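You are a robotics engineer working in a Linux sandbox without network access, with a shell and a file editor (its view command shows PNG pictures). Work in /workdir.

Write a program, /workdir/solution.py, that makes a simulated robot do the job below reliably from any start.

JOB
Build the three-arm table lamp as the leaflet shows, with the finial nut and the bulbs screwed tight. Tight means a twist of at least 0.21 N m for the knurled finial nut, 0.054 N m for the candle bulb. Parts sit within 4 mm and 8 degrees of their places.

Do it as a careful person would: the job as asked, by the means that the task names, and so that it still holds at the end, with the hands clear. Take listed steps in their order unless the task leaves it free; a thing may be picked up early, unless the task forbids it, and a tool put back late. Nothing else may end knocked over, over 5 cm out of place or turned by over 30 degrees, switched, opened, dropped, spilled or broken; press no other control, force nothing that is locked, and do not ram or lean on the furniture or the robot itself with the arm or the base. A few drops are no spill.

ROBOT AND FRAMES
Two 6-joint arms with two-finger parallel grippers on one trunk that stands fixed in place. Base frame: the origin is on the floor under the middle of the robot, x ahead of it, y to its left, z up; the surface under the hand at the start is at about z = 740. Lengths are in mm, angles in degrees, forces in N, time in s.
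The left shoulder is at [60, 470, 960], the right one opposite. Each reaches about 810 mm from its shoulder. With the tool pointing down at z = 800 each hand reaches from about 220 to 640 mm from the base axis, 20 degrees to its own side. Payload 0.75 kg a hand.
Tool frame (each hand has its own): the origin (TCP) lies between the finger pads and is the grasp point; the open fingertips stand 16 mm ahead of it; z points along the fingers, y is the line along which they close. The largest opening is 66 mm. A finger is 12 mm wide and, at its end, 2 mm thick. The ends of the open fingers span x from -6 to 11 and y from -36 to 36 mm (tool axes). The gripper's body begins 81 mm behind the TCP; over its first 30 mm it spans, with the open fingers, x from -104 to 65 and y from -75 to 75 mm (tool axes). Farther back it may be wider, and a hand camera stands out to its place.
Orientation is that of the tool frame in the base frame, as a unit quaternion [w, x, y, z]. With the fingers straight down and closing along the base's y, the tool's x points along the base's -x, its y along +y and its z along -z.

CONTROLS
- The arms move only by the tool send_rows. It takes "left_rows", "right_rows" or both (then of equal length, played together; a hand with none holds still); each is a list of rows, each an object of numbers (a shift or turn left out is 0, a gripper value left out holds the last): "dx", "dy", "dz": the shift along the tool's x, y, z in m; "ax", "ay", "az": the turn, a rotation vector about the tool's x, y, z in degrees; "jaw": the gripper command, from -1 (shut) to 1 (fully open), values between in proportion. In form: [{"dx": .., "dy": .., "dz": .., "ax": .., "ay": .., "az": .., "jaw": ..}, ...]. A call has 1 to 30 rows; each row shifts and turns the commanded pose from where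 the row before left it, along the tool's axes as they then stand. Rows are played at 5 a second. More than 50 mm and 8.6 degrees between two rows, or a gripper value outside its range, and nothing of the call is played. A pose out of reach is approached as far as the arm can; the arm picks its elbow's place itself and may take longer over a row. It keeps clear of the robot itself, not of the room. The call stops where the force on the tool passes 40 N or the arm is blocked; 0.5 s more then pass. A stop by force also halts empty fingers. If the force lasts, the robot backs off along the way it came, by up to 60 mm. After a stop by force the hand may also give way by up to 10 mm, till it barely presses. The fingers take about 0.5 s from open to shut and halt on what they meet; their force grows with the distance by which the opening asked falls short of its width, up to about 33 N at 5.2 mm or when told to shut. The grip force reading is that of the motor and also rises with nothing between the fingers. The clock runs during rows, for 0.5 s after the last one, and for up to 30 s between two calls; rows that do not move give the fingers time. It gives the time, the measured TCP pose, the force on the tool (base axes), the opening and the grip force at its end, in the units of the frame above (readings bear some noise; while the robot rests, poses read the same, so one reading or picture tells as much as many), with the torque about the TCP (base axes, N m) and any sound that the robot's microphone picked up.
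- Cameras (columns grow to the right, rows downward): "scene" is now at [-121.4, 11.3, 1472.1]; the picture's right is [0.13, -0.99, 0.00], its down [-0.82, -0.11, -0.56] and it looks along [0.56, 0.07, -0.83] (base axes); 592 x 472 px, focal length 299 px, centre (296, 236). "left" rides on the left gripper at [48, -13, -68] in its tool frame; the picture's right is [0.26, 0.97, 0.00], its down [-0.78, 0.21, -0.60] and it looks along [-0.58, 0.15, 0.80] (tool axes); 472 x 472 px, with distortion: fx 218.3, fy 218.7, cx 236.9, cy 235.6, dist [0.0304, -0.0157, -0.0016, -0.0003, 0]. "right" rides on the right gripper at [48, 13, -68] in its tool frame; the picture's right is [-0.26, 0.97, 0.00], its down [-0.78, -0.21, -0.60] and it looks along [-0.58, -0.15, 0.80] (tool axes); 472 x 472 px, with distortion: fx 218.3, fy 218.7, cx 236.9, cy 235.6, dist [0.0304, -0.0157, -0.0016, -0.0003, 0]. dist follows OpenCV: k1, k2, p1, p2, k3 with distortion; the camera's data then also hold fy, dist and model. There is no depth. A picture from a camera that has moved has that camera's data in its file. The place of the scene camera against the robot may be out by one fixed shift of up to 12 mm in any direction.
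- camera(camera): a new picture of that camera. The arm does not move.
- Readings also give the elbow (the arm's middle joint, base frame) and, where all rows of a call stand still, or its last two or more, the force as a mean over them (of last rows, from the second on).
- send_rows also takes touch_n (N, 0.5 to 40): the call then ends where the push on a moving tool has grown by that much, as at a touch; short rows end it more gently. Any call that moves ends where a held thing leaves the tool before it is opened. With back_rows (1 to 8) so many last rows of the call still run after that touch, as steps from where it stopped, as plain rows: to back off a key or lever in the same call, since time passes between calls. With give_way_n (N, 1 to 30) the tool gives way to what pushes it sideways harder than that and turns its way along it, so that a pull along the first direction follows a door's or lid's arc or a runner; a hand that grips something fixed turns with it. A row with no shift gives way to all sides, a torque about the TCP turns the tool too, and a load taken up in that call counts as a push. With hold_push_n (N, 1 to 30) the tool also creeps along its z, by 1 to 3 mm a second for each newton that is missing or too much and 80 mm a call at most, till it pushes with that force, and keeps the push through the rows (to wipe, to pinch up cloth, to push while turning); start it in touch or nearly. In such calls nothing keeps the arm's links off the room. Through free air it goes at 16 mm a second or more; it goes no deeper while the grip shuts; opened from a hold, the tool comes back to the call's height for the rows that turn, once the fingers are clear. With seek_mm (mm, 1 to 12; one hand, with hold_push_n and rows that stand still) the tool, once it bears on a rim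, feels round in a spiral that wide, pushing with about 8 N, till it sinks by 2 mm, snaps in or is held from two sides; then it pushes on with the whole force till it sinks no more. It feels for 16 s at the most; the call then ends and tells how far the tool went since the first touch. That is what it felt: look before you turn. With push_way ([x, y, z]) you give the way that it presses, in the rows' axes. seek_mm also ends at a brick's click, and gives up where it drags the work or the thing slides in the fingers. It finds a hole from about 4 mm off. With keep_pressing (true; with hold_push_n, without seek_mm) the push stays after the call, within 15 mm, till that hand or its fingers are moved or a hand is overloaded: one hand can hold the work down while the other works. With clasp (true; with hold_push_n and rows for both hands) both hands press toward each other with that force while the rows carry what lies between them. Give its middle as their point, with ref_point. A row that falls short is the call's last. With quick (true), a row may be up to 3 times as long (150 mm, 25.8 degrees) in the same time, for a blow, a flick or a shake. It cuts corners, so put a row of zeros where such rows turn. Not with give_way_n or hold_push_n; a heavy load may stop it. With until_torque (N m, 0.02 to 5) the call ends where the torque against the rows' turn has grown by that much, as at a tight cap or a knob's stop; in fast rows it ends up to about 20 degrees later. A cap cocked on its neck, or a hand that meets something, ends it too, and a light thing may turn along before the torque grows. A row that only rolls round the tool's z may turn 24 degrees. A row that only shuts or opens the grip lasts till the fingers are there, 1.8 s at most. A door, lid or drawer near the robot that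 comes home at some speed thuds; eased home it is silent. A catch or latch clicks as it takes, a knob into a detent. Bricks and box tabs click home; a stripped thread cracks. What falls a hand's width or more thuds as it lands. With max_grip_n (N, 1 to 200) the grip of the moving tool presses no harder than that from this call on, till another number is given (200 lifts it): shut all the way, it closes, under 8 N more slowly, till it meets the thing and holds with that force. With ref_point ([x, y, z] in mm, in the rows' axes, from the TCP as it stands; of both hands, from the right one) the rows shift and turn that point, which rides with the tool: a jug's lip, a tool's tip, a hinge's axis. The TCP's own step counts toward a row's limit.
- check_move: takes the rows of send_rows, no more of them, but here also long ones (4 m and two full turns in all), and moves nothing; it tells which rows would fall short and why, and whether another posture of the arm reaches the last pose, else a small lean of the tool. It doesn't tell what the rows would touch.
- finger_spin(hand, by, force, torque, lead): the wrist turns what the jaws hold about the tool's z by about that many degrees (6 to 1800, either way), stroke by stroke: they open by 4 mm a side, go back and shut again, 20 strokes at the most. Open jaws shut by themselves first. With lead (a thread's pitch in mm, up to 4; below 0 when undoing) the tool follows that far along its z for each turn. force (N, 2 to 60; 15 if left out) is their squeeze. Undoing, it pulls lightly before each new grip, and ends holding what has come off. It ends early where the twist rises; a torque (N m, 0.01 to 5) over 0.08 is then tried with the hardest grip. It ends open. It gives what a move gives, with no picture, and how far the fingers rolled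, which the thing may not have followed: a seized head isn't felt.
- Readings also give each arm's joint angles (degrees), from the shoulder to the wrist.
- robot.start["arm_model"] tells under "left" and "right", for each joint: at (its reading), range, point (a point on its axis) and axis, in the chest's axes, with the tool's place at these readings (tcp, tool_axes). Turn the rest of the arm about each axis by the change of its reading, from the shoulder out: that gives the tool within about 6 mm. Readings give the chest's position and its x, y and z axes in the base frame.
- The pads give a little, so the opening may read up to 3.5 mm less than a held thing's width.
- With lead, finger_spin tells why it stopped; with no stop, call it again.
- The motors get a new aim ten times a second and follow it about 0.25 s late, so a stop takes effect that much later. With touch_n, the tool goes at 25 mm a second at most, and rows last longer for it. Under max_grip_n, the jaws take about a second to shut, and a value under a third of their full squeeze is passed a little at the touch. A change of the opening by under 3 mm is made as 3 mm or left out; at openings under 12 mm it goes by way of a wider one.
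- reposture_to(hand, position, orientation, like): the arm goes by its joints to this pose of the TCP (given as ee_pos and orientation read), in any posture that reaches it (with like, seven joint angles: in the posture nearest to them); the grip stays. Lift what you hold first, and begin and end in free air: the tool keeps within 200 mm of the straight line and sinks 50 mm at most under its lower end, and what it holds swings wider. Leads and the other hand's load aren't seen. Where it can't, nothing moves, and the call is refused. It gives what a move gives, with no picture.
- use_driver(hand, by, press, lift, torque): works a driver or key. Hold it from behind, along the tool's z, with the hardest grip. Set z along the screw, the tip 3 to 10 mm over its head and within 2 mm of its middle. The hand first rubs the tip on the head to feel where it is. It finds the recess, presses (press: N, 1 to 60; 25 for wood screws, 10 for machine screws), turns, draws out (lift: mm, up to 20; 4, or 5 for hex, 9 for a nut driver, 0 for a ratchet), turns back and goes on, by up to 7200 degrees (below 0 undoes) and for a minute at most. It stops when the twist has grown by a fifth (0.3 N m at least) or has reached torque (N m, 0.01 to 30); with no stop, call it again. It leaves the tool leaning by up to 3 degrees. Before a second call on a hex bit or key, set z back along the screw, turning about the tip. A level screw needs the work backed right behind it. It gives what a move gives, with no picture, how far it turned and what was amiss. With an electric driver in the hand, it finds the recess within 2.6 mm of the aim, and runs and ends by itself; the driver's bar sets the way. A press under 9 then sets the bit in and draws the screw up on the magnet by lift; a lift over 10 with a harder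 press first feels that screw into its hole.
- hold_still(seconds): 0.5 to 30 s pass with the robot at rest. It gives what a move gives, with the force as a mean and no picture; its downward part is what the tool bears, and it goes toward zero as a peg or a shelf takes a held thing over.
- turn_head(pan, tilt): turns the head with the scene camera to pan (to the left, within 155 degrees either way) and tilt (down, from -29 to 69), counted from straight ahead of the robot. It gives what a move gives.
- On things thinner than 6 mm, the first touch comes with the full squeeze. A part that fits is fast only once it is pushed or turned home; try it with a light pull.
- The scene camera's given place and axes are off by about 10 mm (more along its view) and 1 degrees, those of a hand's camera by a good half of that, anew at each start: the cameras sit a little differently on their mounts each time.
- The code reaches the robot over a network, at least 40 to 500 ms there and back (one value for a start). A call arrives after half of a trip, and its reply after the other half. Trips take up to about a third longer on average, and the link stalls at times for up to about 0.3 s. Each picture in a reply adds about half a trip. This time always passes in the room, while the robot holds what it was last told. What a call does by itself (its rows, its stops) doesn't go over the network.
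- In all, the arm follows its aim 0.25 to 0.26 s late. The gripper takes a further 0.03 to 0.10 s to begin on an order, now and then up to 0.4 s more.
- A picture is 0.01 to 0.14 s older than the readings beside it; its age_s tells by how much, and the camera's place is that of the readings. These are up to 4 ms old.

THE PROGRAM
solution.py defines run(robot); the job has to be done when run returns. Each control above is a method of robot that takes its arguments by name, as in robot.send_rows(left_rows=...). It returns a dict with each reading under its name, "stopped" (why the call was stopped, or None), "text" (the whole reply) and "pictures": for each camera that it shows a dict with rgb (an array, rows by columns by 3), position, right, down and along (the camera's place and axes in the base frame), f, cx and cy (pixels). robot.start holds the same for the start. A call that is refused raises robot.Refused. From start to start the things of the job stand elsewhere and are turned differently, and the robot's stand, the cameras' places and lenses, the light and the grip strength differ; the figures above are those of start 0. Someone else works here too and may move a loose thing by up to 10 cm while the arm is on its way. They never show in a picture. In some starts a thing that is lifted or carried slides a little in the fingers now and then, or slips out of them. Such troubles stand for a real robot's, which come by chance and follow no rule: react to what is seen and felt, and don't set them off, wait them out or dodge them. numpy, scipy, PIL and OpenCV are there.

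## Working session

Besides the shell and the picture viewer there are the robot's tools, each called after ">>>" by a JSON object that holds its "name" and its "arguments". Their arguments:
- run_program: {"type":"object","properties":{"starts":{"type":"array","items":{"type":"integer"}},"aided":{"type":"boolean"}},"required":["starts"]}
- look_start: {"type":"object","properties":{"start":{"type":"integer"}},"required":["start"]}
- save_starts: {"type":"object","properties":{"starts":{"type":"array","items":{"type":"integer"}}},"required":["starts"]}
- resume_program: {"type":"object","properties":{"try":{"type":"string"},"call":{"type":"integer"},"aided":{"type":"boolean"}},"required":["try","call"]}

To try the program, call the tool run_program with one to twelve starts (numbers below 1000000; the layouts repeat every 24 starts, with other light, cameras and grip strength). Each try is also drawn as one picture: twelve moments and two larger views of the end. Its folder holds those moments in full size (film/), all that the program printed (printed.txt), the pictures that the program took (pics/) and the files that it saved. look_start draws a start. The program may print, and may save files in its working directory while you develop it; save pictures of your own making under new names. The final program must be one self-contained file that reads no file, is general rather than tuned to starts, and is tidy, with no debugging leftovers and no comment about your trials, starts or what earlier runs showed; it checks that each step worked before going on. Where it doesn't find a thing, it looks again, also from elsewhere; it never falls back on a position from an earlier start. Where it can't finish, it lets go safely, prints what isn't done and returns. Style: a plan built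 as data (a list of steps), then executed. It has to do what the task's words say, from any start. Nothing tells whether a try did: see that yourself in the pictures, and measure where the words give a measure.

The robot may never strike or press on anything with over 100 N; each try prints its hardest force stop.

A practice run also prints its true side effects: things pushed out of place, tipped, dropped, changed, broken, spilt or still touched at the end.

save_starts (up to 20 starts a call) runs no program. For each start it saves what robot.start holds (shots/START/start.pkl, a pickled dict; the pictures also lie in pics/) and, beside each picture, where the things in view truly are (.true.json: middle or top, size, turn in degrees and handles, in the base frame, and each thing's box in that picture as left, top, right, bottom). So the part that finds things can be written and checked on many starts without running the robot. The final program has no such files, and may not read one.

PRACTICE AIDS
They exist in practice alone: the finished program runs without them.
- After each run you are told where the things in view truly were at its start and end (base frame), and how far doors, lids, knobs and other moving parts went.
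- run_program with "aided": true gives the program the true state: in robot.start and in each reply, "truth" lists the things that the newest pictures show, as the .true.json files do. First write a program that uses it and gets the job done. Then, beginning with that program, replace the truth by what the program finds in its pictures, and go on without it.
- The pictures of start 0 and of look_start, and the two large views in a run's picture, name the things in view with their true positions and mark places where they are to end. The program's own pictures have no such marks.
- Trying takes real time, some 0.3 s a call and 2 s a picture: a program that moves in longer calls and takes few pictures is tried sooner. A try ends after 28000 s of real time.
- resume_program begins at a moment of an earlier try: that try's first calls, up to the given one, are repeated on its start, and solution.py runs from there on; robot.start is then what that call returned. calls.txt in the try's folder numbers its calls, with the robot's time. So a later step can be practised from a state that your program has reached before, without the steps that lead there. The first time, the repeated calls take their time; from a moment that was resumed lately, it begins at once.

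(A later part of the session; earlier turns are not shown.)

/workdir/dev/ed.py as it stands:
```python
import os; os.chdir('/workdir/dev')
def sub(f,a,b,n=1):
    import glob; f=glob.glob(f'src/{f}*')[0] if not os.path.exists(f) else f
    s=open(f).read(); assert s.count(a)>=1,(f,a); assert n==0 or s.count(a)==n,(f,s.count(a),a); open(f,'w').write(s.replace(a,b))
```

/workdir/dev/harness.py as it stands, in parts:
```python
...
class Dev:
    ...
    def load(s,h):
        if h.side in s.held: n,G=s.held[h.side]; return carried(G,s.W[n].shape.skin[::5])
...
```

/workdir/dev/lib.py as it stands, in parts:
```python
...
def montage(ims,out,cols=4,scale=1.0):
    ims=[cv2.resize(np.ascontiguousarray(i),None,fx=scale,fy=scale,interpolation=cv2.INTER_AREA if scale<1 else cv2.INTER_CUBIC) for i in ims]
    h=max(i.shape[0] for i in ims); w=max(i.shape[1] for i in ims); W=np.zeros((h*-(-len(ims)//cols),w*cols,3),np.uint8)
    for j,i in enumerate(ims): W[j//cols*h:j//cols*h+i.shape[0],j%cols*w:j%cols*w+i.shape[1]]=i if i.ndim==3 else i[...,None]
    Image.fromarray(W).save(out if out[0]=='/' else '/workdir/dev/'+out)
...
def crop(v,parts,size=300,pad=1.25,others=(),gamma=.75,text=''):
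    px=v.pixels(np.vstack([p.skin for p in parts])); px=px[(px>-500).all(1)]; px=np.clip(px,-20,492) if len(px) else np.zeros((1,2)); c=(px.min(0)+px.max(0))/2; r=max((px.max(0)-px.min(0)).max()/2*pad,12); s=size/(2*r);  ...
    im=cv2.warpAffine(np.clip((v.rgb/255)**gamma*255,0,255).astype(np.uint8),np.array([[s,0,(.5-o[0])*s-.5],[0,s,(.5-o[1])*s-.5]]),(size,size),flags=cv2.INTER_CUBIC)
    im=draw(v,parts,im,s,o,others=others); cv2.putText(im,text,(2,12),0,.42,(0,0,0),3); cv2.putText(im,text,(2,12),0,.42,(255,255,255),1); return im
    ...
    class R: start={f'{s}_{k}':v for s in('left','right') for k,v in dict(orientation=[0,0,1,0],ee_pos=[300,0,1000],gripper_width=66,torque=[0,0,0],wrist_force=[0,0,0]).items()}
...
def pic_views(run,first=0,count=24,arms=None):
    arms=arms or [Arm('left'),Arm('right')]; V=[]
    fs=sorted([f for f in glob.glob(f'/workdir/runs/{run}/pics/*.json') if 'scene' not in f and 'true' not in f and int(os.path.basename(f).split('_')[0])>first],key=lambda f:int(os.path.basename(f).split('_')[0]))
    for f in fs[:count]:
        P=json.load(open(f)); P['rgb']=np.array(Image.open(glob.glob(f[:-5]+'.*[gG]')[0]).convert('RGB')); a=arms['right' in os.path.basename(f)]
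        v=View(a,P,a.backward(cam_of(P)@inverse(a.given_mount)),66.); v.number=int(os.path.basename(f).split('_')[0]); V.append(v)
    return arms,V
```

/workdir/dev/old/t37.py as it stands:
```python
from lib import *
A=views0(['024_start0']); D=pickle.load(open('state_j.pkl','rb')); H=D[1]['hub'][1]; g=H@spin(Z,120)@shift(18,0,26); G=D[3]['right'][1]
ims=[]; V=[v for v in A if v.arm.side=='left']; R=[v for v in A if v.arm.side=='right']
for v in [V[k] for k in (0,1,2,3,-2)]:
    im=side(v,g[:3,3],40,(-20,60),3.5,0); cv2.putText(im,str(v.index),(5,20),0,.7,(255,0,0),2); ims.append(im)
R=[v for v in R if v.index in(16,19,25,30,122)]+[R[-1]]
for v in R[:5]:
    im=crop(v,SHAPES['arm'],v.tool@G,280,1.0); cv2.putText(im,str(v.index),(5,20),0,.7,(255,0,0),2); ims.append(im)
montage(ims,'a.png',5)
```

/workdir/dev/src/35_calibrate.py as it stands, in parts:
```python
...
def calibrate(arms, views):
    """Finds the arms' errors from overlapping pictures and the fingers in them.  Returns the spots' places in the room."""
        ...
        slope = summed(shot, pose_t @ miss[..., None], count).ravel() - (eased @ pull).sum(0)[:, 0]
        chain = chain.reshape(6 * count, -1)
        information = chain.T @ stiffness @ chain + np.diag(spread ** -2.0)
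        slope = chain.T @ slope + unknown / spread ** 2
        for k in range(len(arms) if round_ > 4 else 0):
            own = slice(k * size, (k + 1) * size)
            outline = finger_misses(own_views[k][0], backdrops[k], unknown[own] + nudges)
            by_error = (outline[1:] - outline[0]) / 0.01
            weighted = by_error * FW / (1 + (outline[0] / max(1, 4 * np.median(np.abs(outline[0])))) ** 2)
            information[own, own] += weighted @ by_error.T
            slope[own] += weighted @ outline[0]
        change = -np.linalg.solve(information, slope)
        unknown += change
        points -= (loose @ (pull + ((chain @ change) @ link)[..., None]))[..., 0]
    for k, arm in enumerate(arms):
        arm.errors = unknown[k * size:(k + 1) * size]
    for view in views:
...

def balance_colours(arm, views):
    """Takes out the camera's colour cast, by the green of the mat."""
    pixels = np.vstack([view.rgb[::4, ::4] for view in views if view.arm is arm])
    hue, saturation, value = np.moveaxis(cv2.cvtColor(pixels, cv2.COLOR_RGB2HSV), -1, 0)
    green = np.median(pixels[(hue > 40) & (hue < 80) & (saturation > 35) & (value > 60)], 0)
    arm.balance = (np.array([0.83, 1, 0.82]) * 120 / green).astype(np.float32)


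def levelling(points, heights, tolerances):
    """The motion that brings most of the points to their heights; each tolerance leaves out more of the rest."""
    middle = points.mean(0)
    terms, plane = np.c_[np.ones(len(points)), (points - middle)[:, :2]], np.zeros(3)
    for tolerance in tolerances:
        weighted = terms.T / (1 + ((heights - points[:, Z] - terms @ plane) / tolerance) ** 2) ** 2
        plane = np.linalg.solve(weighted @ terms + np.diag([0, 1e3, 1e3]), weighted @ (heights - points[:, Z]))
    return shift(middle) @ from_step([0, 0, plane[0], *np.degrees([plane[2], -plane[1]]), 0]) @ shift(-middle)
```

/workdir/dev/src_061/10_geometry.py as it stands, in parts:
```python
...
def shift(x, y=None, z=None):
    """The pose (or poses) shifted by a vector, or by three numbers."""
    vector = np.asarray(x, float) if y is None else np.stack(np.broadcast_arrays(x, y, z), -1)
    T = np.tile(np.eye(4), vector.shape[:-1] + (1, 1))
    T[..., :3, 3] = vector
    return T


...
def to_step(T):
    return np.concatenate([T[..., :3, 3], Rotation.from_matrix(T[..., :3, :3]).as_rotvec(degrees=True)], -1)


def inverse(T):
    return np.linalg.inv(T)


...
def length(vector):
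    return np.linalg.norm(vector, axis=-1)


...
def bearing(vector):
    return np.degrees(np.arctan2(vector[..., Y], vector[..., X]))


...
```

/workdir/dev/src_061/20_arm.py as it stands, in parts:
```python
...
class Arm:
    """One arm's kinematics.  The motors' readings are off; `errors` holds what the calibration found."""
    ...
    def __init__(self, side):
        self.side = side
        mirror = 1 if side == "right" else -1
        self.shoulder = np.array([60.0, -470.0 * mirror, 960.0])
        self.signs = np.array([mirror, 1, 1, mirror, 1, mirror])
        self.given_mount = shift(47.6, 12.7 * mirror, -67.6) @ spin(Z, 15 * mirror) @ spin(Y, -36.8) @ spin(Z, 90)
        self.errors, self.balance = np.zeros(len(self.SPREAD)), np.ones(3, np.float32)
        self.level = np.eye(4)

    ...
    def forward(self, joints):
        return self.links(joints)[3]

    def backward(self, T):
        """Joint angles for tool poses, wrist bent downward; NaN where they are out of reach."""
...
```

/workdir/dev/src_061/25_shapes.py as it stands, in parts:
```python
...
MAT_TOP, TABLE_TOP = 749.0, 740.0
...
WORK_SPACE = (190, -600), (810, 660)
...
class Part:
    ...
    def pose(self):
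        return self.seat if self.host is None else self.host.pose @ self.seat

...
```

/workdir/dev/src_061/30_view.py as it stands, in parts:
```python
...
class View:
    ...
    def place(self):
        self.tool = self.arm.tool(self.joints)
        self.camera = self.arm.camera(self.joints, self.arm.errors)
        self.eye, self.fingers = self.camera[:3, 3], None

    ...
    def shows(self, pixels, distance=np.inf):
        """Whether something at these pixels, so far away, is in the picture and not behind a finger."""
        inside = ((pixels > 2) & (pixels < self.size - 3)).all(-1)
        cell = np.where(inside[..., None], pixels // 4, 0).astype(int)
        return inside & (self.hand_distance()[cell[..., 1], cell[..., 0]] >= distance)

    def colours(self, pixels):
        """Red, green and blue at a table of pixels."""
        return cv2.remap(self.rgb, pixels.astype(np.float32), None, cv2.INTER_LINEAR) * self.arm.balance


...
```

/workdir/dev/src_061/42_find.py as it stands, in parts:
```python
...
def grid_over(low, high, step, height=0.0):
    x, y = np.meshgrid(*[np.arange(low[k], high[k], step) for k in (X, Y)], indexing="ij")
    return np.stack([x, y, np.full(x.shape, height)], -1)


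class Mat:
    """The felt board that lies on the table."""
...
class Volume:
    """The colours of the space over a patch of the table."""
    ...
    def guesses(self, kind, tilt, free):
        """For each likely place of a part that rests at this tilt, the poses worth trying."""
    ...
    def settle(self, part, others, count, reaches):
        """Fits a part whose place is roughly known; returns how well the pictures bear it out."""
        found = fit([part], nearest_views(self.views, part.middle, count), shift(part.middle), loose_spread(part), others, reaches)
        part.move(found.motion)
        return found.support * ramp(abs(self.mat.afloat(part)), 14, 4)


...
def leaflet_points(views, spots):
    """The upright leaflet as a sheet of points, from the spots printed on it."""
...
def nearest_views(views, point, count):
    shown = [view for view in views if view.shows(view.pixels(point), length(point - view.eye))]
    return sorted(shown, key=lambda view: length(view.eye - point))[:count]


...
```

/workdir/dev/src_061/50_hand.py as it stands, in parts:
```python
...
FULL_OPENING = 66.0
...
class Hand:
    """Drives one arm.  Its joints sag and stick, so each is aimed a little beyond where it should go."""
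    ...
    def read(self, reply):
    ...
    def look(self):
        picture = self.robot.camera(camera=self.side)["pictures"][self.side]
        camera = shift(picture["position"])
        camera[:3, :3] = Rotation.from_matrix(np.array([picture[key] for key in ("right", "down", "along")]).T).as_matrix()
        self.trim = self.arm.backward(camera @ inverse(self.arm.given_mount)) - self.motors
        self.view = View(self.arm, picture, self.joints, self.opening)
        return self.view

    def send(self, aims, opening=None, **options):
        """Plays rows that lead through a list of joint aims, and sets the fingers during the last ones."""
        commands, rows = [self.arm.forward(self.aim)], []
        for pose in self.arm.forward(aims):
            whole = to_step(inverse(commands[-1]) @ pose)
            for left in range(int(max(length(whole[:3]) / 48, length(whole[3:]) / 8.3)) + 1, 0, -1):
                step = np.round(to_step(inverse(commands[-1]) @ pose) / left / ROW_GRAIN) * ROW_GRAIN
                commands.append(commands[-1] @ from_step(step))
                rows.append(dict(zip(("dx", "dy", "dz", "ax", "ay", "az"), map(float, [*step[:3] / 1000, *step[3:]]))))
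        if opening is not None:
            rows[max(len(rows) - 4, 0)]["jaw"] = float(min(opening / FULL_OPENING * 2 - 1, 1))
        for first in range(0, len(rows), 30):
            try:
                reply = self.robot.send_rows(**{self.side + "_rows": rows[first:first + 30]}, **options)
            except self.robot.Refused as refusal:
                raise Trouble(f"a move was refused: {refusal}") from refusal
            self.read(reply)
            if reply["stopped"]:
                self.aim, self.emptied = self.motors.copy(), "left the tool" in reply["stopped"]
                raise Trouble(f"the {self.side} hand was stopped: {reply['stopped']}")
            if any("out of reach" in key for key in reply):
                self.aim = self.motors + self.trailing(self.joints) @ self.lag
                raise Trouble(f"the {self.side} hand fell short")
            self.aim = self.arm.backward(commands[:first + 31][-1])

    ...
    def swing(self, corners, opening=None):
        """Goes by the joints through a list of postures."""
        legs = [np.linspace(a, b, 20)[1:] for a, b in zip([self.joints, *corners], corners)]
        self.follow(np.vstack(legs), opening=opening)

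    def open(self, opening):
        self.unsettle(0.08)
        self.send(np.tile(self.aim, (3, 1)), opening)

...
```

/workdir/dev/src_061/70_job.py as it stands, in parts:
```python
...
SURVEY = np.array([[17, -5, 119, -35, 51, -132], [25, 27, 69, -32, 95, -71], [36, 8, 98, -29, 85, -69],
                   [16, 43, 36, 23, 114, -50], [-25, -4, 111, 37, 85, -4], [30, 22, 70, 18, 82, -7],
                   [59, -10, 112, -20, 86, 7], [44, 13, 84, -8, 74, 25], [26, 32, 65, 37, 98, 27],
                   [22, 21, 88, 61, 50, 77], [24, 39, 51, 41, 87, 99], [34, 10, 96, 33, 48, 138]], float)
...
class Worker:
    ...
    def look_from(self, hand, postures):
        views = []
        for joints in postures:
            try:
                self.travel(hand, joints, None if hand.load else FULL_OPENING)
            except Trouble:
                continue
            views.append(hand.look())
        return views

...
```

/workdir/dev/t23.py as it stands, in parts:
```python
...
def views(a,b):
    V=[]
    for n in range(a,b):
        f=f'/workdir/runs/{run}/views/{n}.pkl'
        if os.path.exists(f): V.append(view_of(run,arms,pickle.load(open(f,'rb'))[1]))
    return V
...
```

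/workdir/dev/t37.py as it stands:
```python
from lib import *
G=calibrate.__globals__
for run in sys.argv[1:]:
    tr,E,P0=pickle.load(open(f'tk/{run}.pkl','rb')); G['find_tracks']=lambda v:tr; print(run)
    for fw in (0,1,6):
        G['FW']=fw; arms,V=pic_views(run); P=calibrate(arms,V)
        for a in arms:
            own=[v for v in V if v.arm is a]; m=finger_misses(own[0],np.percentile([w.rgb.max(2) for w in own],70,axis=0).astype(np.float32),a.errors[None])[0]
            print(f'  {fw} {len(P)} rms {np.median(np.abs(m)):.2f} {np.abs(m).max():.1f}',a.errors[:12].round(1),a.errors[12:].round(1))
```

```bash
cd /workdir/dev; export OPENBLAS_NUM_THREADS=1; cat > t38.py <<'E'
from lib import *
for f in sorted(glob.glob('/workdir/runs/0[56][0367]_*/state_1.pkl')):
    S=pickle.load(open(f,'rb')); out=[]
    for d,a in S['hands']:
        arm=Arm(a['side']); st=to_step(inverse(arm.forward(d['motors']))@arm.forward(d['motors']+d['trim'])); out.append(st)
    if max(length(o[:3]) for o in out)>0.8: print(f.split('/')[-2],out[0],out[1])
E
python3 t38.py; python3 - <<'E'
import pickle,glob,numpy as np
np.set_printoptions(suppress=True,precision=1,linewidth=200)
from scipy.spatial.transform import Rotation as R
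for f in sorted(glob.glob('/workdir/shots/*/start.pkl'))[:40]:
    s=pickle.load(open(f,'rb')); o=[]
    for h in('left','right'):
        w,*v=s[h+'_orientation']; M=R.from_quat([*v,w]).as_matrix(); o.append((np.array(s['pictures'][h]['position'])-s[h+'_ee_pos'])@M)
    print(f.split('/')[-2],*o,end=' | ')
E
```

```text
050_start24 [-0.95 -0.14  0.52  0.    0.14  0.2 ] [-0.09  0.42 -0.81 -0.02  0.27 -0.06]
050_start25 [-0.13 -0.67  0.69  0.07  0.15  0.14] [ 0.1  -0.78 -0.54 -0.01  0.16 -0.18]
050_start26 [-0.4  -0.6   0.35  0.05  0.25  0.23] [-0.07 -0.21 -0.82 -0.02  0.15 -0.19]
050_start27 [-0.15 -0.8   0.73  0.04  0.21  0.16] [-0.12 -0.59 -1.13 -0.03  0.08 -0.29]
050_start28 [ 0.04 -0.14  1.26  0.02  0.12  0.13] [ 0.67 -0.75 -0.17 -0.07  0.01 -0.18]
050_start31 [-0.84 -1.    0.28  0.1   0.18  0.3 ] [-0.74  0.31 -0.12 -0.15  0.23 -0.2 ]
053_start11 [-1.02 -0.67  0.44 -0.01  0.1   0.19] [-0.08 -0.03 -1.18 -0.02  0.2  -0.12]
053_start12 [-0.09 -0.28  1.17 -0.03  0.09  0.19] [ 0.74 -0.89 -0.25  0.01  0.16 -0.14]
053_start15 [-0.12 -0.14  1.18  0.05  0.22  0.12] [ 0.46 -0.62 -0.04 -0.    0.12 -0.18]
053_start16 [ 0.19 -0.68  1.17  0.13  0.33  0.07] [ 0.07 -0.8  -0.33 -0.03  0.07 -0.26]
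053_start17 [-0.68 -0.55  0.5  -0.04  0.06  0.13] [-0.21 -0.61 -0.64  0.08  0.13 -0.06]
053_start18 [-0.84  0.34  0.19 -0.1   0.15  0.24] [ 0.69  0.34 -0.23 -0.14  0.05 -0.15]
053_start22 [-0.73  0.45  0.5   0.15  0.15  0.18] [ 0.59  0.47 -0.43 -0.05  0.18 -0.19]
053_start27 [ 0.06 -0.7   0.72  0.05  0.26  0.09] [-0.21 -0.87 -0.93 -0.01  0.1  -0.26]
053_start28 [ 0.05 -0.27  1.32 -0.01  0.21  0.15] [ 0.72 -0.67 -0.25 -0.07  0.11 -0.16]
053_start8 [-1.3  -0.54  0.38 -0.04  0.24  0.06] [-0.51 -0.07 -1.27 -0.01  0.03 -0.19]
056_start32 [ 0.06 -0.21  0.83  0.02  0.15  0.08] [ 0.19 -0.66 -0.19 -0.03  0.2  -0.17]
056_start33 [-0.98  0.38  0.68  0.2   0.08  0.17] [ 0.74  0.73  0.02 -0.08  0.33 -0.16]
056_start34 [-0.35  0.58  1.12 -0.03  0.25  0.06] [ 0.9   0.57 -0.14 -0.17  0.18 -0.22]
056_start35 [-0.19 -0.09  0.73  0.15  0.21  0.21] [ 1.01  0.14  0.07 -0.08  0.18 -0.22]
056_start36 [-0.24  0.48  0.5   0.12  0.15  0.13] [ 0.95  0.37 -0.04 -0.07  0.08 -0.19]
056_start37 [-0.4  -0.32  0.73  0.06  0.15  0.2 ] [ 0.63 -0.88 -0.14 -0.01  0.2  -0.25]
056_start38 [-0.14 -0.55  0.86 -0.01  0.32  0.2 ] [-0.33 -0.66 -0.45 -0.14  0.08 -0.25]
056_start39 [-2.86  0.24  2.91  0.14  0.08  0.09] [ 0.12  0.5  -0.75 -0.01  0.21 -0.12]
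056_start40 [-0.23 -0.11  0.84 -0.01  0.15  0.26] [ 0.9  -0.43  0.06 -0.03  0.25 -0.13]
056_start41 [-0.77  0.6   0.39  0.08  0.17  0.19] [ 0.67  0.76 -0.3   0.07  0.24 -0.2 ]
056_start42 [-1.08 -0.47  0.4   0.06  0.24  0.17] [-0.31  0.9  -1.07 -0.11  0.17 -0.19]
056_start43 [-0.1   0.29  0.92  0.01  0.22  0.28] [ 0.95  0.11 -0.14 -0.17  0.12 -0.18]
057_start44 [-0.56  0.57  0.76  0.06  0.24  0.11] [ 0.99  0.46 -0.57 -0.09  0.18 -0.27]
057_start45 [-0.31 -0.77  0.62  0.05  0.16  0.21] [-0.17 -0.38 -0.4  -0.08  0.09 -0.19]
057_start46 [-0.71 -0.19  0.48  0.03  0.12  0.15] [-0.05  0.09 -0.83 -0.06  0.18 -0.13]
057_start47 [-0.51 -1.    0.62  0.13  0.11  0.2 ] [-0.04 -0.62 -0.88  0.05  0.28 -0.19]
057_start48 [ 0.05 -0.95  0.87  0.19  0.19  0.09] [ 0.4  -0.92 -0.28 -0.02  0.22 -0.21]
057_start49 [-0.05 -0.68  0.59  0.07  0.26  0.13] [-0.08 -0.87 -0.44 -0.09  0.15 -0.18]
057_start50 [-0.04 -0.42  0.61 -0.02  0.17  0.14] [-0.46 -0.51 -0.64 -0.13  0.07 -0.23]
057_start51 [ 2.52 -0.39  2.99  0.06  0.27  0.13] [ 0.92  0.36 -0.14 -0.1   0.16 -0.21]
057_start52 [-0.58 -1.24  0.8  -0.01  0.21  0.11] [-0.5  -0.94 -0.96 -0.06  0.14 -0.15]
057_start53 [ 0.23 -0.27  0.88  0.15  0.2   0.19] [ 0.6  -0.45 -0.06 -0.03  0.18 -0.28]
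057_start54 [-0.76 -0.3   0.17  0.06  0.26  0.  ] [-0.15  0.43 -0.99  0.06  0.07 -0.15]
057_start55 [-0.26  0.14  0.76  0.22  0.12  0.1 ] [ 0.87  0.02  0.08 -0.05  0.31 -0.29]
060_start56 [-0.09 -0.21  1.35  0.14  0.19  0.12] [ 1.08 -0.68  0.   -0.01  0.15 -0.19]
060_start57 [-1.14 -0.46  0.08  0.13  0.28  0.22] [ 0.13  0.83 -0.64 -0.18  0.15 -0.25]
060_start58 [-0.87  0.25  0.39  0.13  0.22  0.11] [-3.35 -0.1   4.68 -0.06  0.07 -0.25]
060_start59 [-0.99  0.02  0.15  0.    0.24  0.19] [ 0.22  0.68 -0.62  0.    0.2  -0.13]
060_start60 [-0.39  0.48  0.69  0.    0.22  0.15] [ 0.81  0.17 -0.21 -0.    0.1  -0.16]
060_start61 [-1.   -0.09  0.43  0.04  0.28  0.06] [-0.08  0.23 -1.04 -0.    0.08 -0.19]
060_start62 [-2.37 -0.22  3.33  0.01  0.15  0.27] [-0.03 -0.3  -0.56 -0.06  0.23 -0.26]
060_start63 [-1.09  0.    0.46  0.12  0.07  0.14] [ 0.44  0.76 -0.69 -0.05  0.15 -0.12]
060_start64 [-0.11 -0.79  0.86 -0.02  0.14  0.18] [-0.2  -0.98 -0.85 -0.09  0.13 -0.06]
060_start65 [-0.57  0.6   1.15 -0.06  0.03  0.27] [ 1.11 -0.02  0.21 -0.07  0.23 -0.05]
060_start66 [-0.01 -0.79  0.79 -0.06  0.22  0.3 ] [ 0.16 -0.63 -0.67 -0.16  0.12 -0.16]
060_start67 [-1.09  0.17  0.45  0.09  0.23  0.18] [ 0.9   0.94 -0.42 -0.04  0.15 -0.21]
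0 [ 47.9 -12.5 -66.9] [ 46.8  12.3 -68.2] | 1 [ 47.5 -12.  -67.1] [ 47.4  11.9 -68.3] | 10 [ 47.9 -13.2 -66.5] [ 46.9  13.3 -68.6] | 11 [ 47.4 -11.9 -66.3] [ 47.8  11.6 -68.7] | 12 [ 47.2 -13.1 -67.1] [ 48.3  13.8 -68.4] | 13 [ 47.7 -13.  -67.2] [ 47.4  13.1 -68.5] | 14 [ 47.7 -12.3 -67.1] [ 47.   11.9 -68.5] | 15 [ 47.3 -13.3 -66.8] [ 47.8  13.3 -68.3] | 16 [ 47.  -12.8 -66.9] [ 48.3  13.4 -68.4] | 17 [ 46.8 -12.6 -66.8] [ 48.6  12.5 -68. ] | 18 [ 48.1 -12.8 -67.1] [ 46.6  12.6 -68.6] | 19 [ 48.  -13.  -66.8] [ 46.6  13.5 -68.4] | 2 [ 47.6 -12.  -66.8] [ 47.4  11.6 -68.3] | 20 [ 48.2 -13.  -66.5] [ 46.8  13.3 -68.4] | 21 [ 47.8 -11.9 -66.9] [ 46.9  12.1 -68.2] | 22 [ 47.9 -13.  -67.1] [ 46.8  13.  -68.2] | 23 [ 47.4 -11.9 -67.1] [ 47.4  11.8 -68.3] | 3 [ 48.  -12.4 -67.1] [ 46.9  12.1 -68.2] | 4 [ 48.1 -13.3 -66.7] [ 46.7  13.6 -68.3] | 5 [ 48.2 -12.6 -67.2] [ 46.8  12.6 -68.1] | 6 [ 48.  -13.1 -66.9] [ 46.9  13.2 -68.4] | 7 [ 48.1 -13.  -66.9] [ 46.6  13.  -68.4] | 8 [ 47.3 -11.9 -66.7] [ 47.8  11.5 -68.4] | 9 [ 47.8 -13.5 -67.1] [ 47.3  13.2 -68.4] | 
```

```bash
cd /workdir/dev; export OPENBLAS_NUM_THREADS=1; grep -n "moves" wrap.py | cut -c1-330; python3 - <<'E'
import pickle
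M=pickle.load(open('/workdir/runs/060_start58/moves.pkl','rb')); print(len(M)); print(M[0])
E
```

```text
93:Dev.moves=[]
95:def _a(r,h,*a,**k): Dev.moves.append(dict(h.__dict__.pop('_was'),m1=h.motors.copy(),aim1=h.aim.copy(),way1=h.way.copy(),n=Dev.n,F=Dev.last[h.side+'_wrist_force']))
133:    pickle.dump(Dev.moves,open('moves.pkl','wb')); say('END',f'cpu {time.process_time():.0f}')
198
{'side': 'left', 'm0': array([ 3.86581112e+01, -6.29289399e-01,  8.38249099e+01, -1.50213593e-03,
        9.75381105e+01,  3.84287408e+01]), 'aim0': array([ 3.86581112e+01, -6.29289399e-01,  8.38249099e+01, -1.50213593e-03,
        9.75381105e+01,  3.84287408e+01]), 'way0': array([0., 0., 0., 0., 0., 0.]), 'lag0': array([0., 0., 0., 0., 0., 0., 1., 1., 1., 1., 1., 1., 1.]), 'trim': array([0., 0., 0., 0., 0., 0.]), 'target': array([  17.,   -5.,  119.,  -35.,   51., -132.]), 'speed': 1.0, 'free': True, 'load': None, 'm1': array([  17.04503217,   -4.87879401,  118.86903707,  -34.56610961,
         51.1534302 , -132.28948351]), 'aim1': array([  16.9232979 ,   -5.51078731,  119.3064261 ,  -35.10440372,
         50.84299463, -132.13854705]), 'way1': array([-1., -1.,  1., -1., -1., -1.]), 'n': 1, 'F': [3.9, -0.8, -0.1]}
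```

```bash
cd /workdir/dev; export OPENBLAS_NUM_THREADS=1; cat > t39.py <<'E'
from lib import *
def readings(run):
    M=pickle.load(open(f'/workdir/runs/{run}/moves.pkl','rb')); arms,V=pic_views(run); out={}
    for a in arms:
        own=[v for v in V if v.arm is a]; m=[[x['m1'] for x in M if x['side']==a.side and x['n']<v.number][-1] for v in own]
        out[a.side]=(np.array(m),np.array([v.joints for v in own]))
    return out
if __name__=='__main__':
    D={0:[],1:[]}; T={0:[],1:[]}; names=[]
    for f in sorted(glob.glob('/workdir/runs/0[56][067]_*/moves.pkl')):
        run=f.split('/')[-2]
        try: r=readings(run)
        except Exception as e: continue
        names.append(run)
        for k,s in enumerate(('left','right')):
            a=Arm(s); m,j=r[s]; D[k].append(to_step(inverse(a.forward(m))@a.forward(j))); T[k].append(j-m)
    for k in (0,1):
        d=np.array(D[k]); t=np.array(T[k]); mean=d.mean(1); med=np.median(mean,0); print('med',med,'mad',1.5*np.median(np.abs(mean-med),0),'per view',d.std(1).mean(0))
        print(' joints med',np.median(t,(0,1)),'std',np.median(t.std(1),0))
        for i in np.flatnonzero(length((mean-med)[:,:3])>.45): print('  ',names[i],mean[i]-med)
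E
python3 t39.py
```

```text
Traceback (most recent call last):
  File "/workdir/dev/t39.py", line 16, in <module>
    a=Arm(s); m,j=r[s]; D[k].append(to_step(inverse(a.forward(m))@a.forward(j))); T[k].append(j-m)
                                                    ~~~~~~~~~^^^
  File "/workdir/dev/src/20_arm.py", line 48, in forward
    return self.links(joints)[3]
           ~~~~~~~~~~^^^^^^^^
  File "/workdir/dev/src/20_arm.py", line 41, in links
    a = np.moveaxis(np.asarray(joints, float) * self.signs, -1, 0)
                    ~~~~~~~~~~~~~~~~~~~~~~~~~~^~~~~~~~~~~~
ValueError: operands could not be broadcast together with shapes (0,) (6,) 
```

```bash
cd /workdir/dev; export OPENBLAS_NUM_THREADS=1; sed -i 's/        names.append(run)/        if len(r["left"][0])!=12: continue\n        names.append(run)/' t39.py; python3 t39.py
```

```text
med [-11.59 -31.63  13.24  -2.67   5.41   6.4 ] mad [1.1  9.85 8.03 4.93 2.09 1.59] per view [117.52 144.72  76.4   25.29  21.26  66.83]
 joints med [  0.12   0.04  -0.08  -0.15   1.44 -13.68] std [26.59 26.   32.81 30.59 17.93 60.05]
   056_start32 [ 0.16  0.09  5.21 -0.01 -0.86  0.06]
   056_start33 [ -3.84  79.7  -34.95  -2.29   4.27  -7.41]
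   056_start34 [ 22.5   58.86 -57.38   0.71  -2.1   40.34]
   056_start35 [-0.71 -5.84  0.3   3.72  1.34 -1.03]
   056_start36 [ 0.31 -6.41  0.34  3.75  1.31 -1.02]
   056_start37 [ 33.28  80.47 -65.9   -3.87  -5.57  42.32]
   056_start38 [-0.15 -0.56  4.56  0.03 -0.94  0.26]
   056_start39 [-11.87  34.37 -23.83  -2.96   7.74   0.56]
   056_start40 [-0.17 -0.11  5.06 -0.02 -0.98  0.24]
   056_start41 [  6.03  89.42 -36.79  -6.09   2.03  -6.31]
   056_start42 [ 18.2   76.8  -54.73  -0.99  -1.75  12.33]
   056_start43 [-0.04 -6.26 -0.04  3.61  1.41 -0.94]
   057_start44 [ 13.54  62.58 -48.56   0.08  -2.4   40.95]
   057_start45 [-0.55 -5.5   0.89  3.65  1.39 -1.08]
   057_start46 [ 0.05  0.34  5.62 -0.05 -0.94  0.14]
   057_start47 [-0.55  1.07  4.78 -0.05 -1.1  -0.06]
   057_start48 [-0.77 -5.88  0.58  3.76  1.22 -1.15]
   057_start49 [-0.76 -6.55  0.18  3.72  1.29 -1.03]
   057_start50 [ 0.01 -6.61 -0.08  3.74  1.37 -0.97]
   057_start51 [-20.69 -20.64  11.43   4.6   -0.14  -9.22]
   057_start52 [ 0.13 -6.58  0.04  3.74  1.47 -0.96]
   057_start53 [-0.19 -0.36  4.71  0.01 -1.17  0.12]
   057_start54 [-0.51 -5.83  0.42  3.76  1.25 -1.12]
   057_start55 [ 32.49  68.87 -66.68  -0.05  -1.86  40.27]
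   060_start56 [-0.58 -0.09  5.49  0.06 -1.01  0.1 ]
   060_start57 [ -4.82  85.6  -28.86  -6.09   2.34  -5.57]
   060_start58 [ 22.26  60.55 -57.49   0.78  -2.71  40.94]
   060_start59 [ 0.6  -0.89  4.26 -0.01 -1.01  0.19]
   060_start60 [-0.01 -6.35 -0.13  3.66  1.39 -1.02]
   060_start61 [ 33.73  80.85 -66.1   -3.82  -5.66  42.32]
   060_start62 [ 11.29  56.85 -21.26  -0.68   0.14  15.94]
   060_start63 [-13.98  21.17 -19.73 -10.3   15.31  -2.03]
   060_start64 [ 0.31 -5.88  0.89  3.66  1.39 -0.95]
   060_start65 [  2.49  84.11 -40.78  -2.27   4.64  -7.11]
   060_start66 [ 18.57  81.85 -53.53  -4.7   -4.09  13.38]
   060_start67 [-0.51 -0.52  4.41 -0.14 -0.99  0.14]
med [-19.77   1.24 -13.08   7.92  13.29  -3.25] mad [12.75 40.04 22.99  4.45  6.11  5.73] per view [130.63 143.22  68.64  29.02  31.57  65.83]
 joints med [  1.79  -6.36  -0.13  -0.17   0.12 -18.77] std [28.18 26.61 38.34 49.31 20.14 60.96]
   056_start32 [ 23.65  11.96  -7.17   1.27   4.23 -28.6 ]
   056_start33 [-3.4  58.43 37.46 -7.35 -4.03  3.43]
   056_start34 [-3.24 57.04 38.64 -7.17 -4.    3.57]
   056_start35 [ -3.43 -26.66  -3.23   2.1    8.65  -4.07]
   056_start36 [-0.11 -4.38 -2.64 -2.88 -0.29 -3.03]
   056_start37 [ 9.04 64.53 36.08 -6.2  -2.65  0.76]
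   056_start38 [ 0.11 -4.62  0.45  2.72 10.03 -7.81]
   056_start39 [-11.56  56.17  32.25 -13.58  -5.52   7.15]
   056_start40 [ 19.86 -20.64  -1.05   0.7    2.01 -22.86]
   056_start41 [ 9.55 64.72 35.19 -6.26 -2.54  0.66]
   056_start42 [-2.51 58.06 37.55 -7.33 -4.04  3.51]
   056_start43 [ -1.97  -1.82 -16.97   0.13   5.06  -6.51]
   057_start44 [-2.62 58.22 37.57 -7.17 -3.97  3.47]
   057_start45 [  6.88 -17.15 -15.13   1.96   9.72 -10.27]
   057_start46 [ 13.43  -2.55 -11.54   3.62  10.58 -10.54]
   057_start47 [  6.95 -14.94   9.3    0.89   0.29 -18.95]
   057_start48 [-7.03  0.02 -3.8   1.33  7.84 -2.21]
   057_start49 [ 11.15  -4.89 -19.37   2.35   8.19  -4.4 ]
   057_start50 [  7.96 -12.39 -15.53   2.32   7.31   0.39]
   057_start51 [ 25.42 -11.53 -11.45   3.06   8.68  -4.55]
   057_start52 [ 10.81  -7.95 -11.02  -2.13  -0.31  -2.23]
   057_start53 [ 18.53 -68.1   -2.62   2.62   3.46   7.26]
   057_start54 [ 35.58  -0.02 -14.99   1.92  -9.34 -24.68]
   057_start55 [-2.91 57.66 39.02 -7.23 -4.09  3.48]
   060_start56 [ 25.15  12.17  -7.93   1.4    4.1  -29.42]
   060_start57 [ 9.34 64.37 35.5  -5.98 -2.52  0.76]
   060_start58 [-4.86 56.95 42.85 -7.34 -3.82  3.32]
   060_start59 [ -3.82 -26.73  -3.26   1.99   8.72  -4.07]
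   060_start60 [-14.23  -1.76   2.6    1.55   6.03   2.36]
   060_start61 [-1.6  56.92 38.21 -7.15 -3.86  3.55]
   060_start62 [-11.89  56.71  31.01 -13.47  -5.62   7.1 ]
   060_start63 [-2.11 73.   49.57 -7.37 -1.73 -0.39]
   060_start64 [-20.33 -35.18  -0.45  -0.13   1.97   5.54]
   060_start65 [-2.99 57.43 38.22 -7.39 -4.06  3.56]
   060_start66 [10.   64.91 35.43 -6.24 -2.59  0.75]
   060_start67 [29.38 -3.73 -8.58  3.72  8.84 -7.73]
```

```bash
cd /workdir/dev; export OPENBLAS_NUM_THREADS=1; python3 - <<'E'
s=open('t39.py').read()
s=s.replace("m=[[x['m1'] for x in M if x['side']==a.side and x['n']<v.number][-1] for v in own]","m=[min([x['m1'] for x in M[:24] if x['side']==a.side],key=lambda q:length(q-v.joints)) for v in own]")
s=s.replace("length((mean-med)[:,:3])>.45):","length((mean-med)[:,:3])>.45)[:8]:")
open('t39.py','w').write(s)
E
python3 t39.py
```

```text
med [-0.22  0.02  0.66  0.05  0.15  0.16] mad [0.17 0.15 0.13 0.02 0.02 0.06] per view [0.48 0.5  0.27 0.06 0.07 0.05]
 joints med [ 0.01  0.06  0.13  0.05 -0.09 -0.21] std [0.05 0.1  0.17 0.2  0.17 0.23]
   056_start39 [-1.97  0.61  2.66 -0.03  0.02  0.  ]
   057_start51 [ 2.34 -0.79  2.05 -0.02 -0.01 -0.01]
   060_start56 [-0.28 -0.14  0.39 -0.   -0.01 -0.01]
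   060_start62 [-2.03  0.63  2.55 -0.02 -0.02  0.01]
med [ 0.15  0.15 -0.48 -0.03  0.15 -0.19] mad [0.26 0.15 0.16 0.03 0.02 0.05] per view [0.54 0.59 0.33 0.06 0.07 0.05]
 joints med [ 0.01  0.04 -0.11  0.02  0.16 -0.17] std [0.06 0.12 0.22 0.13 0.19 0.13]
   057_start47 [ 0.43  0.11 -0.16 -0.01 -0.   -0.04]
   057_start52 [ 0.42 -0.07 -0.21  0.03  0.03 -0.02]
   060_start58 [-3.95 -1.26  5.34  0.01 -0.   -0.  ]
   060_start61 [ 0.33 -0.22 -0.24  0.02  0.05 -0.02]
```

```bash
cd /workdir/dev; export OPENBLAS_NUM_THREADS=1; cat > e17.py <<'E'
exec(open('ed.py').read())
sub('20','''        self.errors, self.balance =''','''        self.reading_bias = mirror * np.array([0.2, 0.07, -0.57])       # of the tool's place, along its own axes
        self.errors, self.balance =''')
sub('50','''    def send(self, aims''','''    def adopt_mount(self, views, readings):
        """Takes the camera's given place on the hand from many of the motors' readings, since each one is coarse."""
        arm = self.arm
        cameras = arm.forward([view.joints for view in views]) @ arm.given_mount
        arm.given_mount[:3, 3] = (inverse(arm.forward(readings)) @ cameras)[:, :3, 3].mean(0) - arm.reading_bias
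        for view, joints in zip(views, arm.backward(cameras @ inverse(arm.given_mount))):
            view.joints = joints
        self.trim = views[-1].joints - readings[-1]

    def send(self, aims''')
sub('70','''        views = []
        for joints, hand in itertools.product(SURVEY, self.hands):
            hand.swing([joints], FULL_OPENING)
            views.append(hand.look())
''','''        views, readings = [], []
        for joints, hand in itertools.product(SURVEY, self.hands):
            hand.swing([joints], FULL_OPENING)
            views.append(hand.look())
            readings.append(hand.motors)
        for k, hand in enumerate(self.hands):
            hand.adopt_mount(views[k::2], readings[k::2])
''')
E
python3 e17.py; cat >> lib.py <<'E'
def adopted(run):
    arms,V=pic_views(run); f=f'/workdir/runs/{run}/moves.pkl'; D={'061_start75right':[-3.6,-1,4.6]}
    for a in arms:
        own=[v for v in V if v.arm is a]; h=Hand.__new__(Hand); h.arm=a
        if os.path.exists(f): M=pickle.load(open(f,'rb')); R=[min([x['m1'] for x in M[:24] if x['side']==a.side],key=lambda q:length(q-v.joints)) for v in own]
        else: R=a.backward(a.forward([v.joints for v in own])@shift(-a.reading_bias-D.get(run+a.side,0)))
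        h.adopt_mount(own,R)
    return arms,V
E
sed -i 's/arms,V=pic_views(run); P=calibrate/arms,V=adopted(run); P=calibrate/; s/for fw in (0,1,6)/for fw in (0,3)/' t37.py; python3 t37.py 060_start58 057_start51 056_start39 060_start62 060_start63 057_start48 061_start70 061_start72| cut -c1-140
```

```text
060_start58
  0 419 rms 1.29 4.3 [ 1.3  0.2  0.  -4.  -0.7  4.9 -4.1  4.1  6.1 -0.1  0.3  0.1] [-0.1 -1.4 -0.1  0.1  0. ]
  0 419 rms 0.40 1.6 [ -0.1  -0.    0.3   0.5  -0.8  -0.1  11.2  -0.5 -18.    0.1  -0.3  -0.2] [ 0.2  1.4  0.1 -0.1  0. ]
  3 421 rms 0.25 1.1 [ 1.3  0.2  0.  -4.  -0.7  5.4 -4.   4.2  6.7 -0.2 -0.   0.6] [-0.1 -1.1 -0.2  0.1 -0. ]
  3 421 rms 0.20 0.7 [ -0.1   0.    0.4   0.5  -0.9  -0.4  11.2  -0.1 -17.4   0.1  -0.4   0. ] [ 0.2  1.2  0.1 -0.1  0. ]
057_start51
  0 394 rms 0.22 4.1 [ -0.   -0.5   0.2  -1.1   0.2   1.5 -10.2   0.7  -3.1   0.3  -0.2  -0.2] [0.  0.2 0.  0.  0. ]
  0 394 rms 1.07 4.2 [-0.1 -0.3  0.   1.2 -0.9  0.3 -6.  -2.4  7.6 -0.1 -0.3 -0.2] [ 0.  -0.2 -0.1 -0.  -0. ]
  3 394 rms 0.15 1.2 [ 0.  -0.5  0.2 -1.1  0.2  1.9 -9.8  1.1 -2.6  0.3 -0.5  0.2] [ 0.   0.5 -0.   0.   0. ]
  3 394 rms 0.15 1.3 [-0.1 -0.3  0.   1.2 -0.9  0.3 -5.5 -2.4  7.9 -0.1 -0.3 -0.2] [ 0.1 -0.5 -0.  -0.  -0. ]
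056_start39
  0 342 rms 0.50 2.2 [  0.9   0.2  -0.2  -1.3  -1.5  -2.7  11.9  -4.2 -12.7   0.3  -0.2  -0.1] [-0.1 -2.   0.3  0.1 -0.2]
  0 342 rms 0.57 1.4 [-0.2 -0.3 -0.1 -1.5  1.5  1.  -5.2 -1.4 -1.1  0.1 -0.2 -0.2] [ 0.1  1.9 -0.5 -0.2  0.2]
  3 341 rms 0.27 0.8 [  0.9   0.2  -0.2  -1.3  -1.5  -2.3  11.9  -3.6 -12.2   0.2  -0.5   0.3] [-0.1 -1.8  0.3  0.1 -0.1]
  3 341 rms 0.33 1.8 [-0.2 -0.3 -0.1 -1.5  1.4  1.  -5.4 -1.3 -0.2  0.  -0.3 -0.1] [ 0.2  1.8 -0.5 -0.2  0.2]
060_start62
  0 346 rms 0.90 3.4 [ -1.1  -0.1   0.2   2.9   0.8  -0.3   6.   -4.6 -16.3   0.4  -0.1  -0.1] [ 0.1  1.9  0.5 -0.2  0.2]
  0 346 rms 0.28 1.6 [ 0.1  0.5 -0.4  0.8 -0.1  1.7  3.3 -0.7 -6.6  0.4  0.2  0.2] [-0.1 -1.9 -0.6 -0.  -0.1]
  3 346 rms 0.27 1.9 [ -1.1  -0.1   0.2   2.9   0.8  -0.1   6.4  -4.6 -15.3   0.3  -0.2   0.1] [ 0.2  2.1  0.5 -0.2  0.1]
  3 346 rms 0.18 0.9 [ 0.1  0.5 -0.4  0.8 -0.1  1.5  3.4 -0.5 -6.1  0.4  0.1  0.3] [-0.1 -2.1 -0.6  0.  -0.1]
060_start63
  0 389 rms 1.13 3.3 [ 1.   0.2 -0.2 -1.3 -1.6 -1.5 -9.  -5.8  0.4  0.3  0.2  0.2] [-0.1 -0.9  0.4  0.  -0.2]
  0 389 rms 1.04 3.2 [-0.1 -0.4  0.  -1.4  1.4  0.7 -5.4 -4.3 -2.3  0.1 -0.2 -0.1] [ 0.1  0.9 -0.4 -0.1  0.2]
  3 387 rms 0.31 1.0 [ 1.   0.2 -0.1 -1.3 -1.6 -2.2 -9.2 -6.2  1.   0.3  0.6 -0.3] [-0.1 -0.8  0.3  0.  -0.2]
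  3 387 rms 0.24 1.0 [-0.1 -0.4  0.1 -1.5  1.3  1.  -5.4 -4.1 -1.7  0.1 -0.  -0.4] [ 0.1  0.8 -0.4 -0.1  0.2]
057_start48
  0 337 rms 0.77 3.3 [-2.   0.1  0.6  2.9 -0.1  1.6  5.5 -1.  -1.4  0.1  0.4  0.3] [ 0.4  1.7  1.7 -0.3 -0.3]
  0 337 rms 1.84 4.3 [  2.3   0.   -1.   -4.   -3.6  -0.5   0.3  -6.1 -10.5   0.5   0.3   0.2] [-0.1 -1.5 -2.  -0.3  0.4]
  3 335 rms 0.17 1.4 [-2.   0.1  0.6  2.9 -0.1  1.1  5.8 -1.3 -0.9  0.   0.6 -0. ] [ 0.4  2.   1.6 -0.3 -0.4]
  3 335 rms 0.14 0.9 [  2.3   0.1  -1.   -4.   -3.6  -0.4   1.3  -5.7 -10.6   0.4   0.3   0.2] [-0.1 -1.8 -2.  -0.3  0.4]
061_start70
  0 463 rms 0.39 1.3 [ 0.3 -0.4  0.  -1.3 -0.3 -3.1  4.  -9.2  0.4 -0.3  0.6  0.5] [-0.  -0.1 -0.2  0.   0.5]
  0 463 rms 1.01 5.5 [-0.5  0.5  0.3  1.6 -1.1 -2.7 -6.  -2.2 -4.3  0.  -0.1 -0.1] [ 0.1  0.1  0.2  0.1 -0.4]
  3 461 rms 0.24 1.0 [ 0.3 -0.5  0.  -1.3 -0.3 -2.8  3.9 -8.7  0.8 -0.2  0.4  0.7] [-0.   0.1 -0.5  0.1  0.4]
  3 461 rms 0.23 1.9 [-0.5  0.5  0.4  1.6 -1.2 -2.6 -5.3 -2.2 -3.3 -0.1 -0.  -0.2] [ 0.1 -0.1  0.4  0.1 -0.4]
061_start72
  0 368 rms 0.42 1.1 [-2.1  0.1  0.5  2.9 -0.1  1.1 -4.1  1.8 -1.8 -0.1  0.3  0.2] [ 0.4  0.5  1.3 -0.2 -0.3]
  0 368 rms 1.07 6.1 [ 2.4  0.1 -1.2 -4.  -3.5 -0.9 -2.5  1.7  3.1 -0.   0.1  0. ] [ 0.  -0.2 -1.7 -0.3  0.4]
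  3 365 rms 0.18 0.8 [-2.1  0.1  0.5  2.9 -0.1  1.1 -4.2  1.7 -1.7 -0.1  0.3  0.2] [ 0.4  0.9  1.  -0.2 -0.3]
  3 365 rms 0.19 1.5 [ 2.4  0.1 -1.1 -4.  -3.6 -0.4 -1.8  1.4  3.9 -0.1  0.3 -0.3] [ 0.  -0.6 -1.6 -0.2  0.4]
```

```bash
cd /workdir/dev; export OPENBLAS_NUM_THREADS=1; python3 - <<'E'
exec(open('ed.py').read())
sub('35','by_error * FW / (1','3 * by_error / (1')
s=open('src/35_calibrate.py').read()
a=s.index('def balance_colours'); b=s.index('def levelling')
open('old_balance.py','w').write(s[a:b].replace('def balance_colours','def old_balance'))
s=s[:a]+'''def balance_colours(arm, views):
    """Takes out the camera's colour cast, by the commonest colour in the middle of the table: the mat's green."""
    middle, samples = grid_over((380, -220), (620, 220), 6, MAT_TOP), []
    for view in views:
        if view.arm is arm:
            pixels = view.pixels(middle)
            samples.append((view.colours(pixels) / arm.balance)[view.shows(pixels)] + 1)
    samples = np.vstack(samples)
    green = np.median(samples, 0)
    for _ in range(6):
        ratios = np.log(samples / green)
        green = np.median(samples[(ratios.std(1) < 0.06) & (np.abs(ratios[:, 1]) < 0.5)], 0)
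    arm.balance = (np.array([0.8, 1, 0.81]) * 120 / green).astype(np.float32)


'''+s[b:]
open('src/35_calibrate.py','w').write(s)
E
cat > t40.py <<'E'
from lib import *
exec(open('old_balance.py').read()); R=[]; N=[]
for f in sorted(glob.glob('tk/*.pkl')):
    run=os.path.basename(f)[:-4]; tr,E,P=pickle.load(open(f,'rb')); arms,V=pic_views(run)
    for a,e in zip(arms,E): a.errors=e
    for v in V: v.place()
    for a in arms:
        old_balance(a,V); o=a.balance.copy(); balance_colours(a,V); R.append(np.r_[o,a.balance]); N.append(run+a.side)
R=np.array(R); q=R[:,3:]/R[:,:3]; q=np.c_[q[:,0]/q[:,1],q[:,1],q[:,2]/q[:,1]]; np.set_printoptions(precision=3)
print(np.percentile(q,[0,10,50,90,100],axis=0)); c=np.c_[R[:,3]/R[:,4],R[:,4],R[:,5]/R[:,4]]; print(np.percentile(c,[0,10,50,90,100],axis=0))
for i in np.argsort(-np.abs(q-np.median(q,0))[:,[0,2]].max(1))[:6]: print(N[i],R[i],q[i])
E
python3 t40.py
```

```text
[[0.84  0.835 0.966]
 [0.949 0.948 0.973]
 [0.958 0.974 0.982]
 [0.964 0.992 0.991]
 [0.973 1.01  1.007]]
[[0.84  0.67  0.928]
 [0.903 0.896 0.965]
 [0.938 0.984 1.004]
 [0.973 1.091 1.036]
 [1.072 1.429 1.094]]
061_start78right [1.132 1.132 1.23  0.793 0.945 1.034] [0.84  0.835 1.007]
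057_start45left [0.881 0.945 1.004 0.857 0.952 1.013] [0.965 1.008 1.   ]
057_start47right [1.083 1.091 1.118 0.941 0.992 0.982] [0.956 0.909 0.966]
061_start73right [1.083 1.081 1.118 0.99  1.034 1.034] [0.955 0.957 0.966]
060_start64right [1.083 1.121 1.186 1.    1.081 1.105] [0.958 0.964 0.967]
053_start22left [0.922 0.968 1.004 0.889 0.968 1.002] [0.964 1.    0.998]
```

```bash
cd /workdir/dev; export OPENBLAS_NUM_THREADS=1; python3 - <<'E'
exec(open('ed.py').read())
sub('35','(np.array([0.8, 1, 0.81]) * 120 / green)','(np.array([103, 123, 101.5]) / green)')
E
cat >> lib.py <<'E'
def surveyed(run):
    tr,E,P=pickle.load(open(f'/workdir/dev/tk/{run}.pkl','rb')); G=calibrate.__globals__; G['find_tracks']=lambda v:tr; arms,V=adopted(run); P=calibrate(arms,V)
    for a in arms: balance_colours(a,V)
    return arms,V,P
E
cat > t41.py <<'E'
from lib import *
run=sys.argv[1]; arms,V,P=surveyed(run); mat,leaf=Mat(V),leaflet_points(V,P); vol=Volume(V,mat,*WORK_SPACE); ims=[]
for poses in vol.guesses('arm',0,True):
    g=poses[0]; p0=g.pose.copy(); s1=vol.settle(g,[],4,(9,5,2.5)); s2=vol.settle(g,[],7,(4,2,1.2)); print(p0[:3,3],bearing(p0[:3,0]),'->',g.pose[:3,3],bearing(g.pose[:3,0]).round(),round(s1,2),round(s2,2))
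    if abs(g.pose[0,3]-486)<30 and not ims: ims=[crop(v,[g],330,1.5) for v in nearest_views(V,g.middle,8)]
montage(ims,'a.png')
E
python3 t41.py 061_start77
```

```text
[ 580.   -213.65  796.  ] -90.00000000000001 -> [ 581.45 -214.75  797.18] -90.0 0.39 0.38
[ 390.   -218.65  796.  ] -90.00000000000001 -> [ 391.2  -214.64  797.34] -90.0 0.38 0.39
[571.35 200.   796.  ] 180.0 -> [566.44 203.16 793.75] -177.0 0.07 0.08
[427.   115.23 796.  ] 105.00000000000001 -> [426.99 116.01 797.36] 108.0 0.05 0.04
[487.77 172.77 796.  ] -135.0 -> [494.73 168.74 794.89] -142.0 0.07 0.06
[ 485.   -213.65  796.  ] -90.00000000000001 -> [ 486.02 -214.62  797.71] -90.0 0.36 0.36
```

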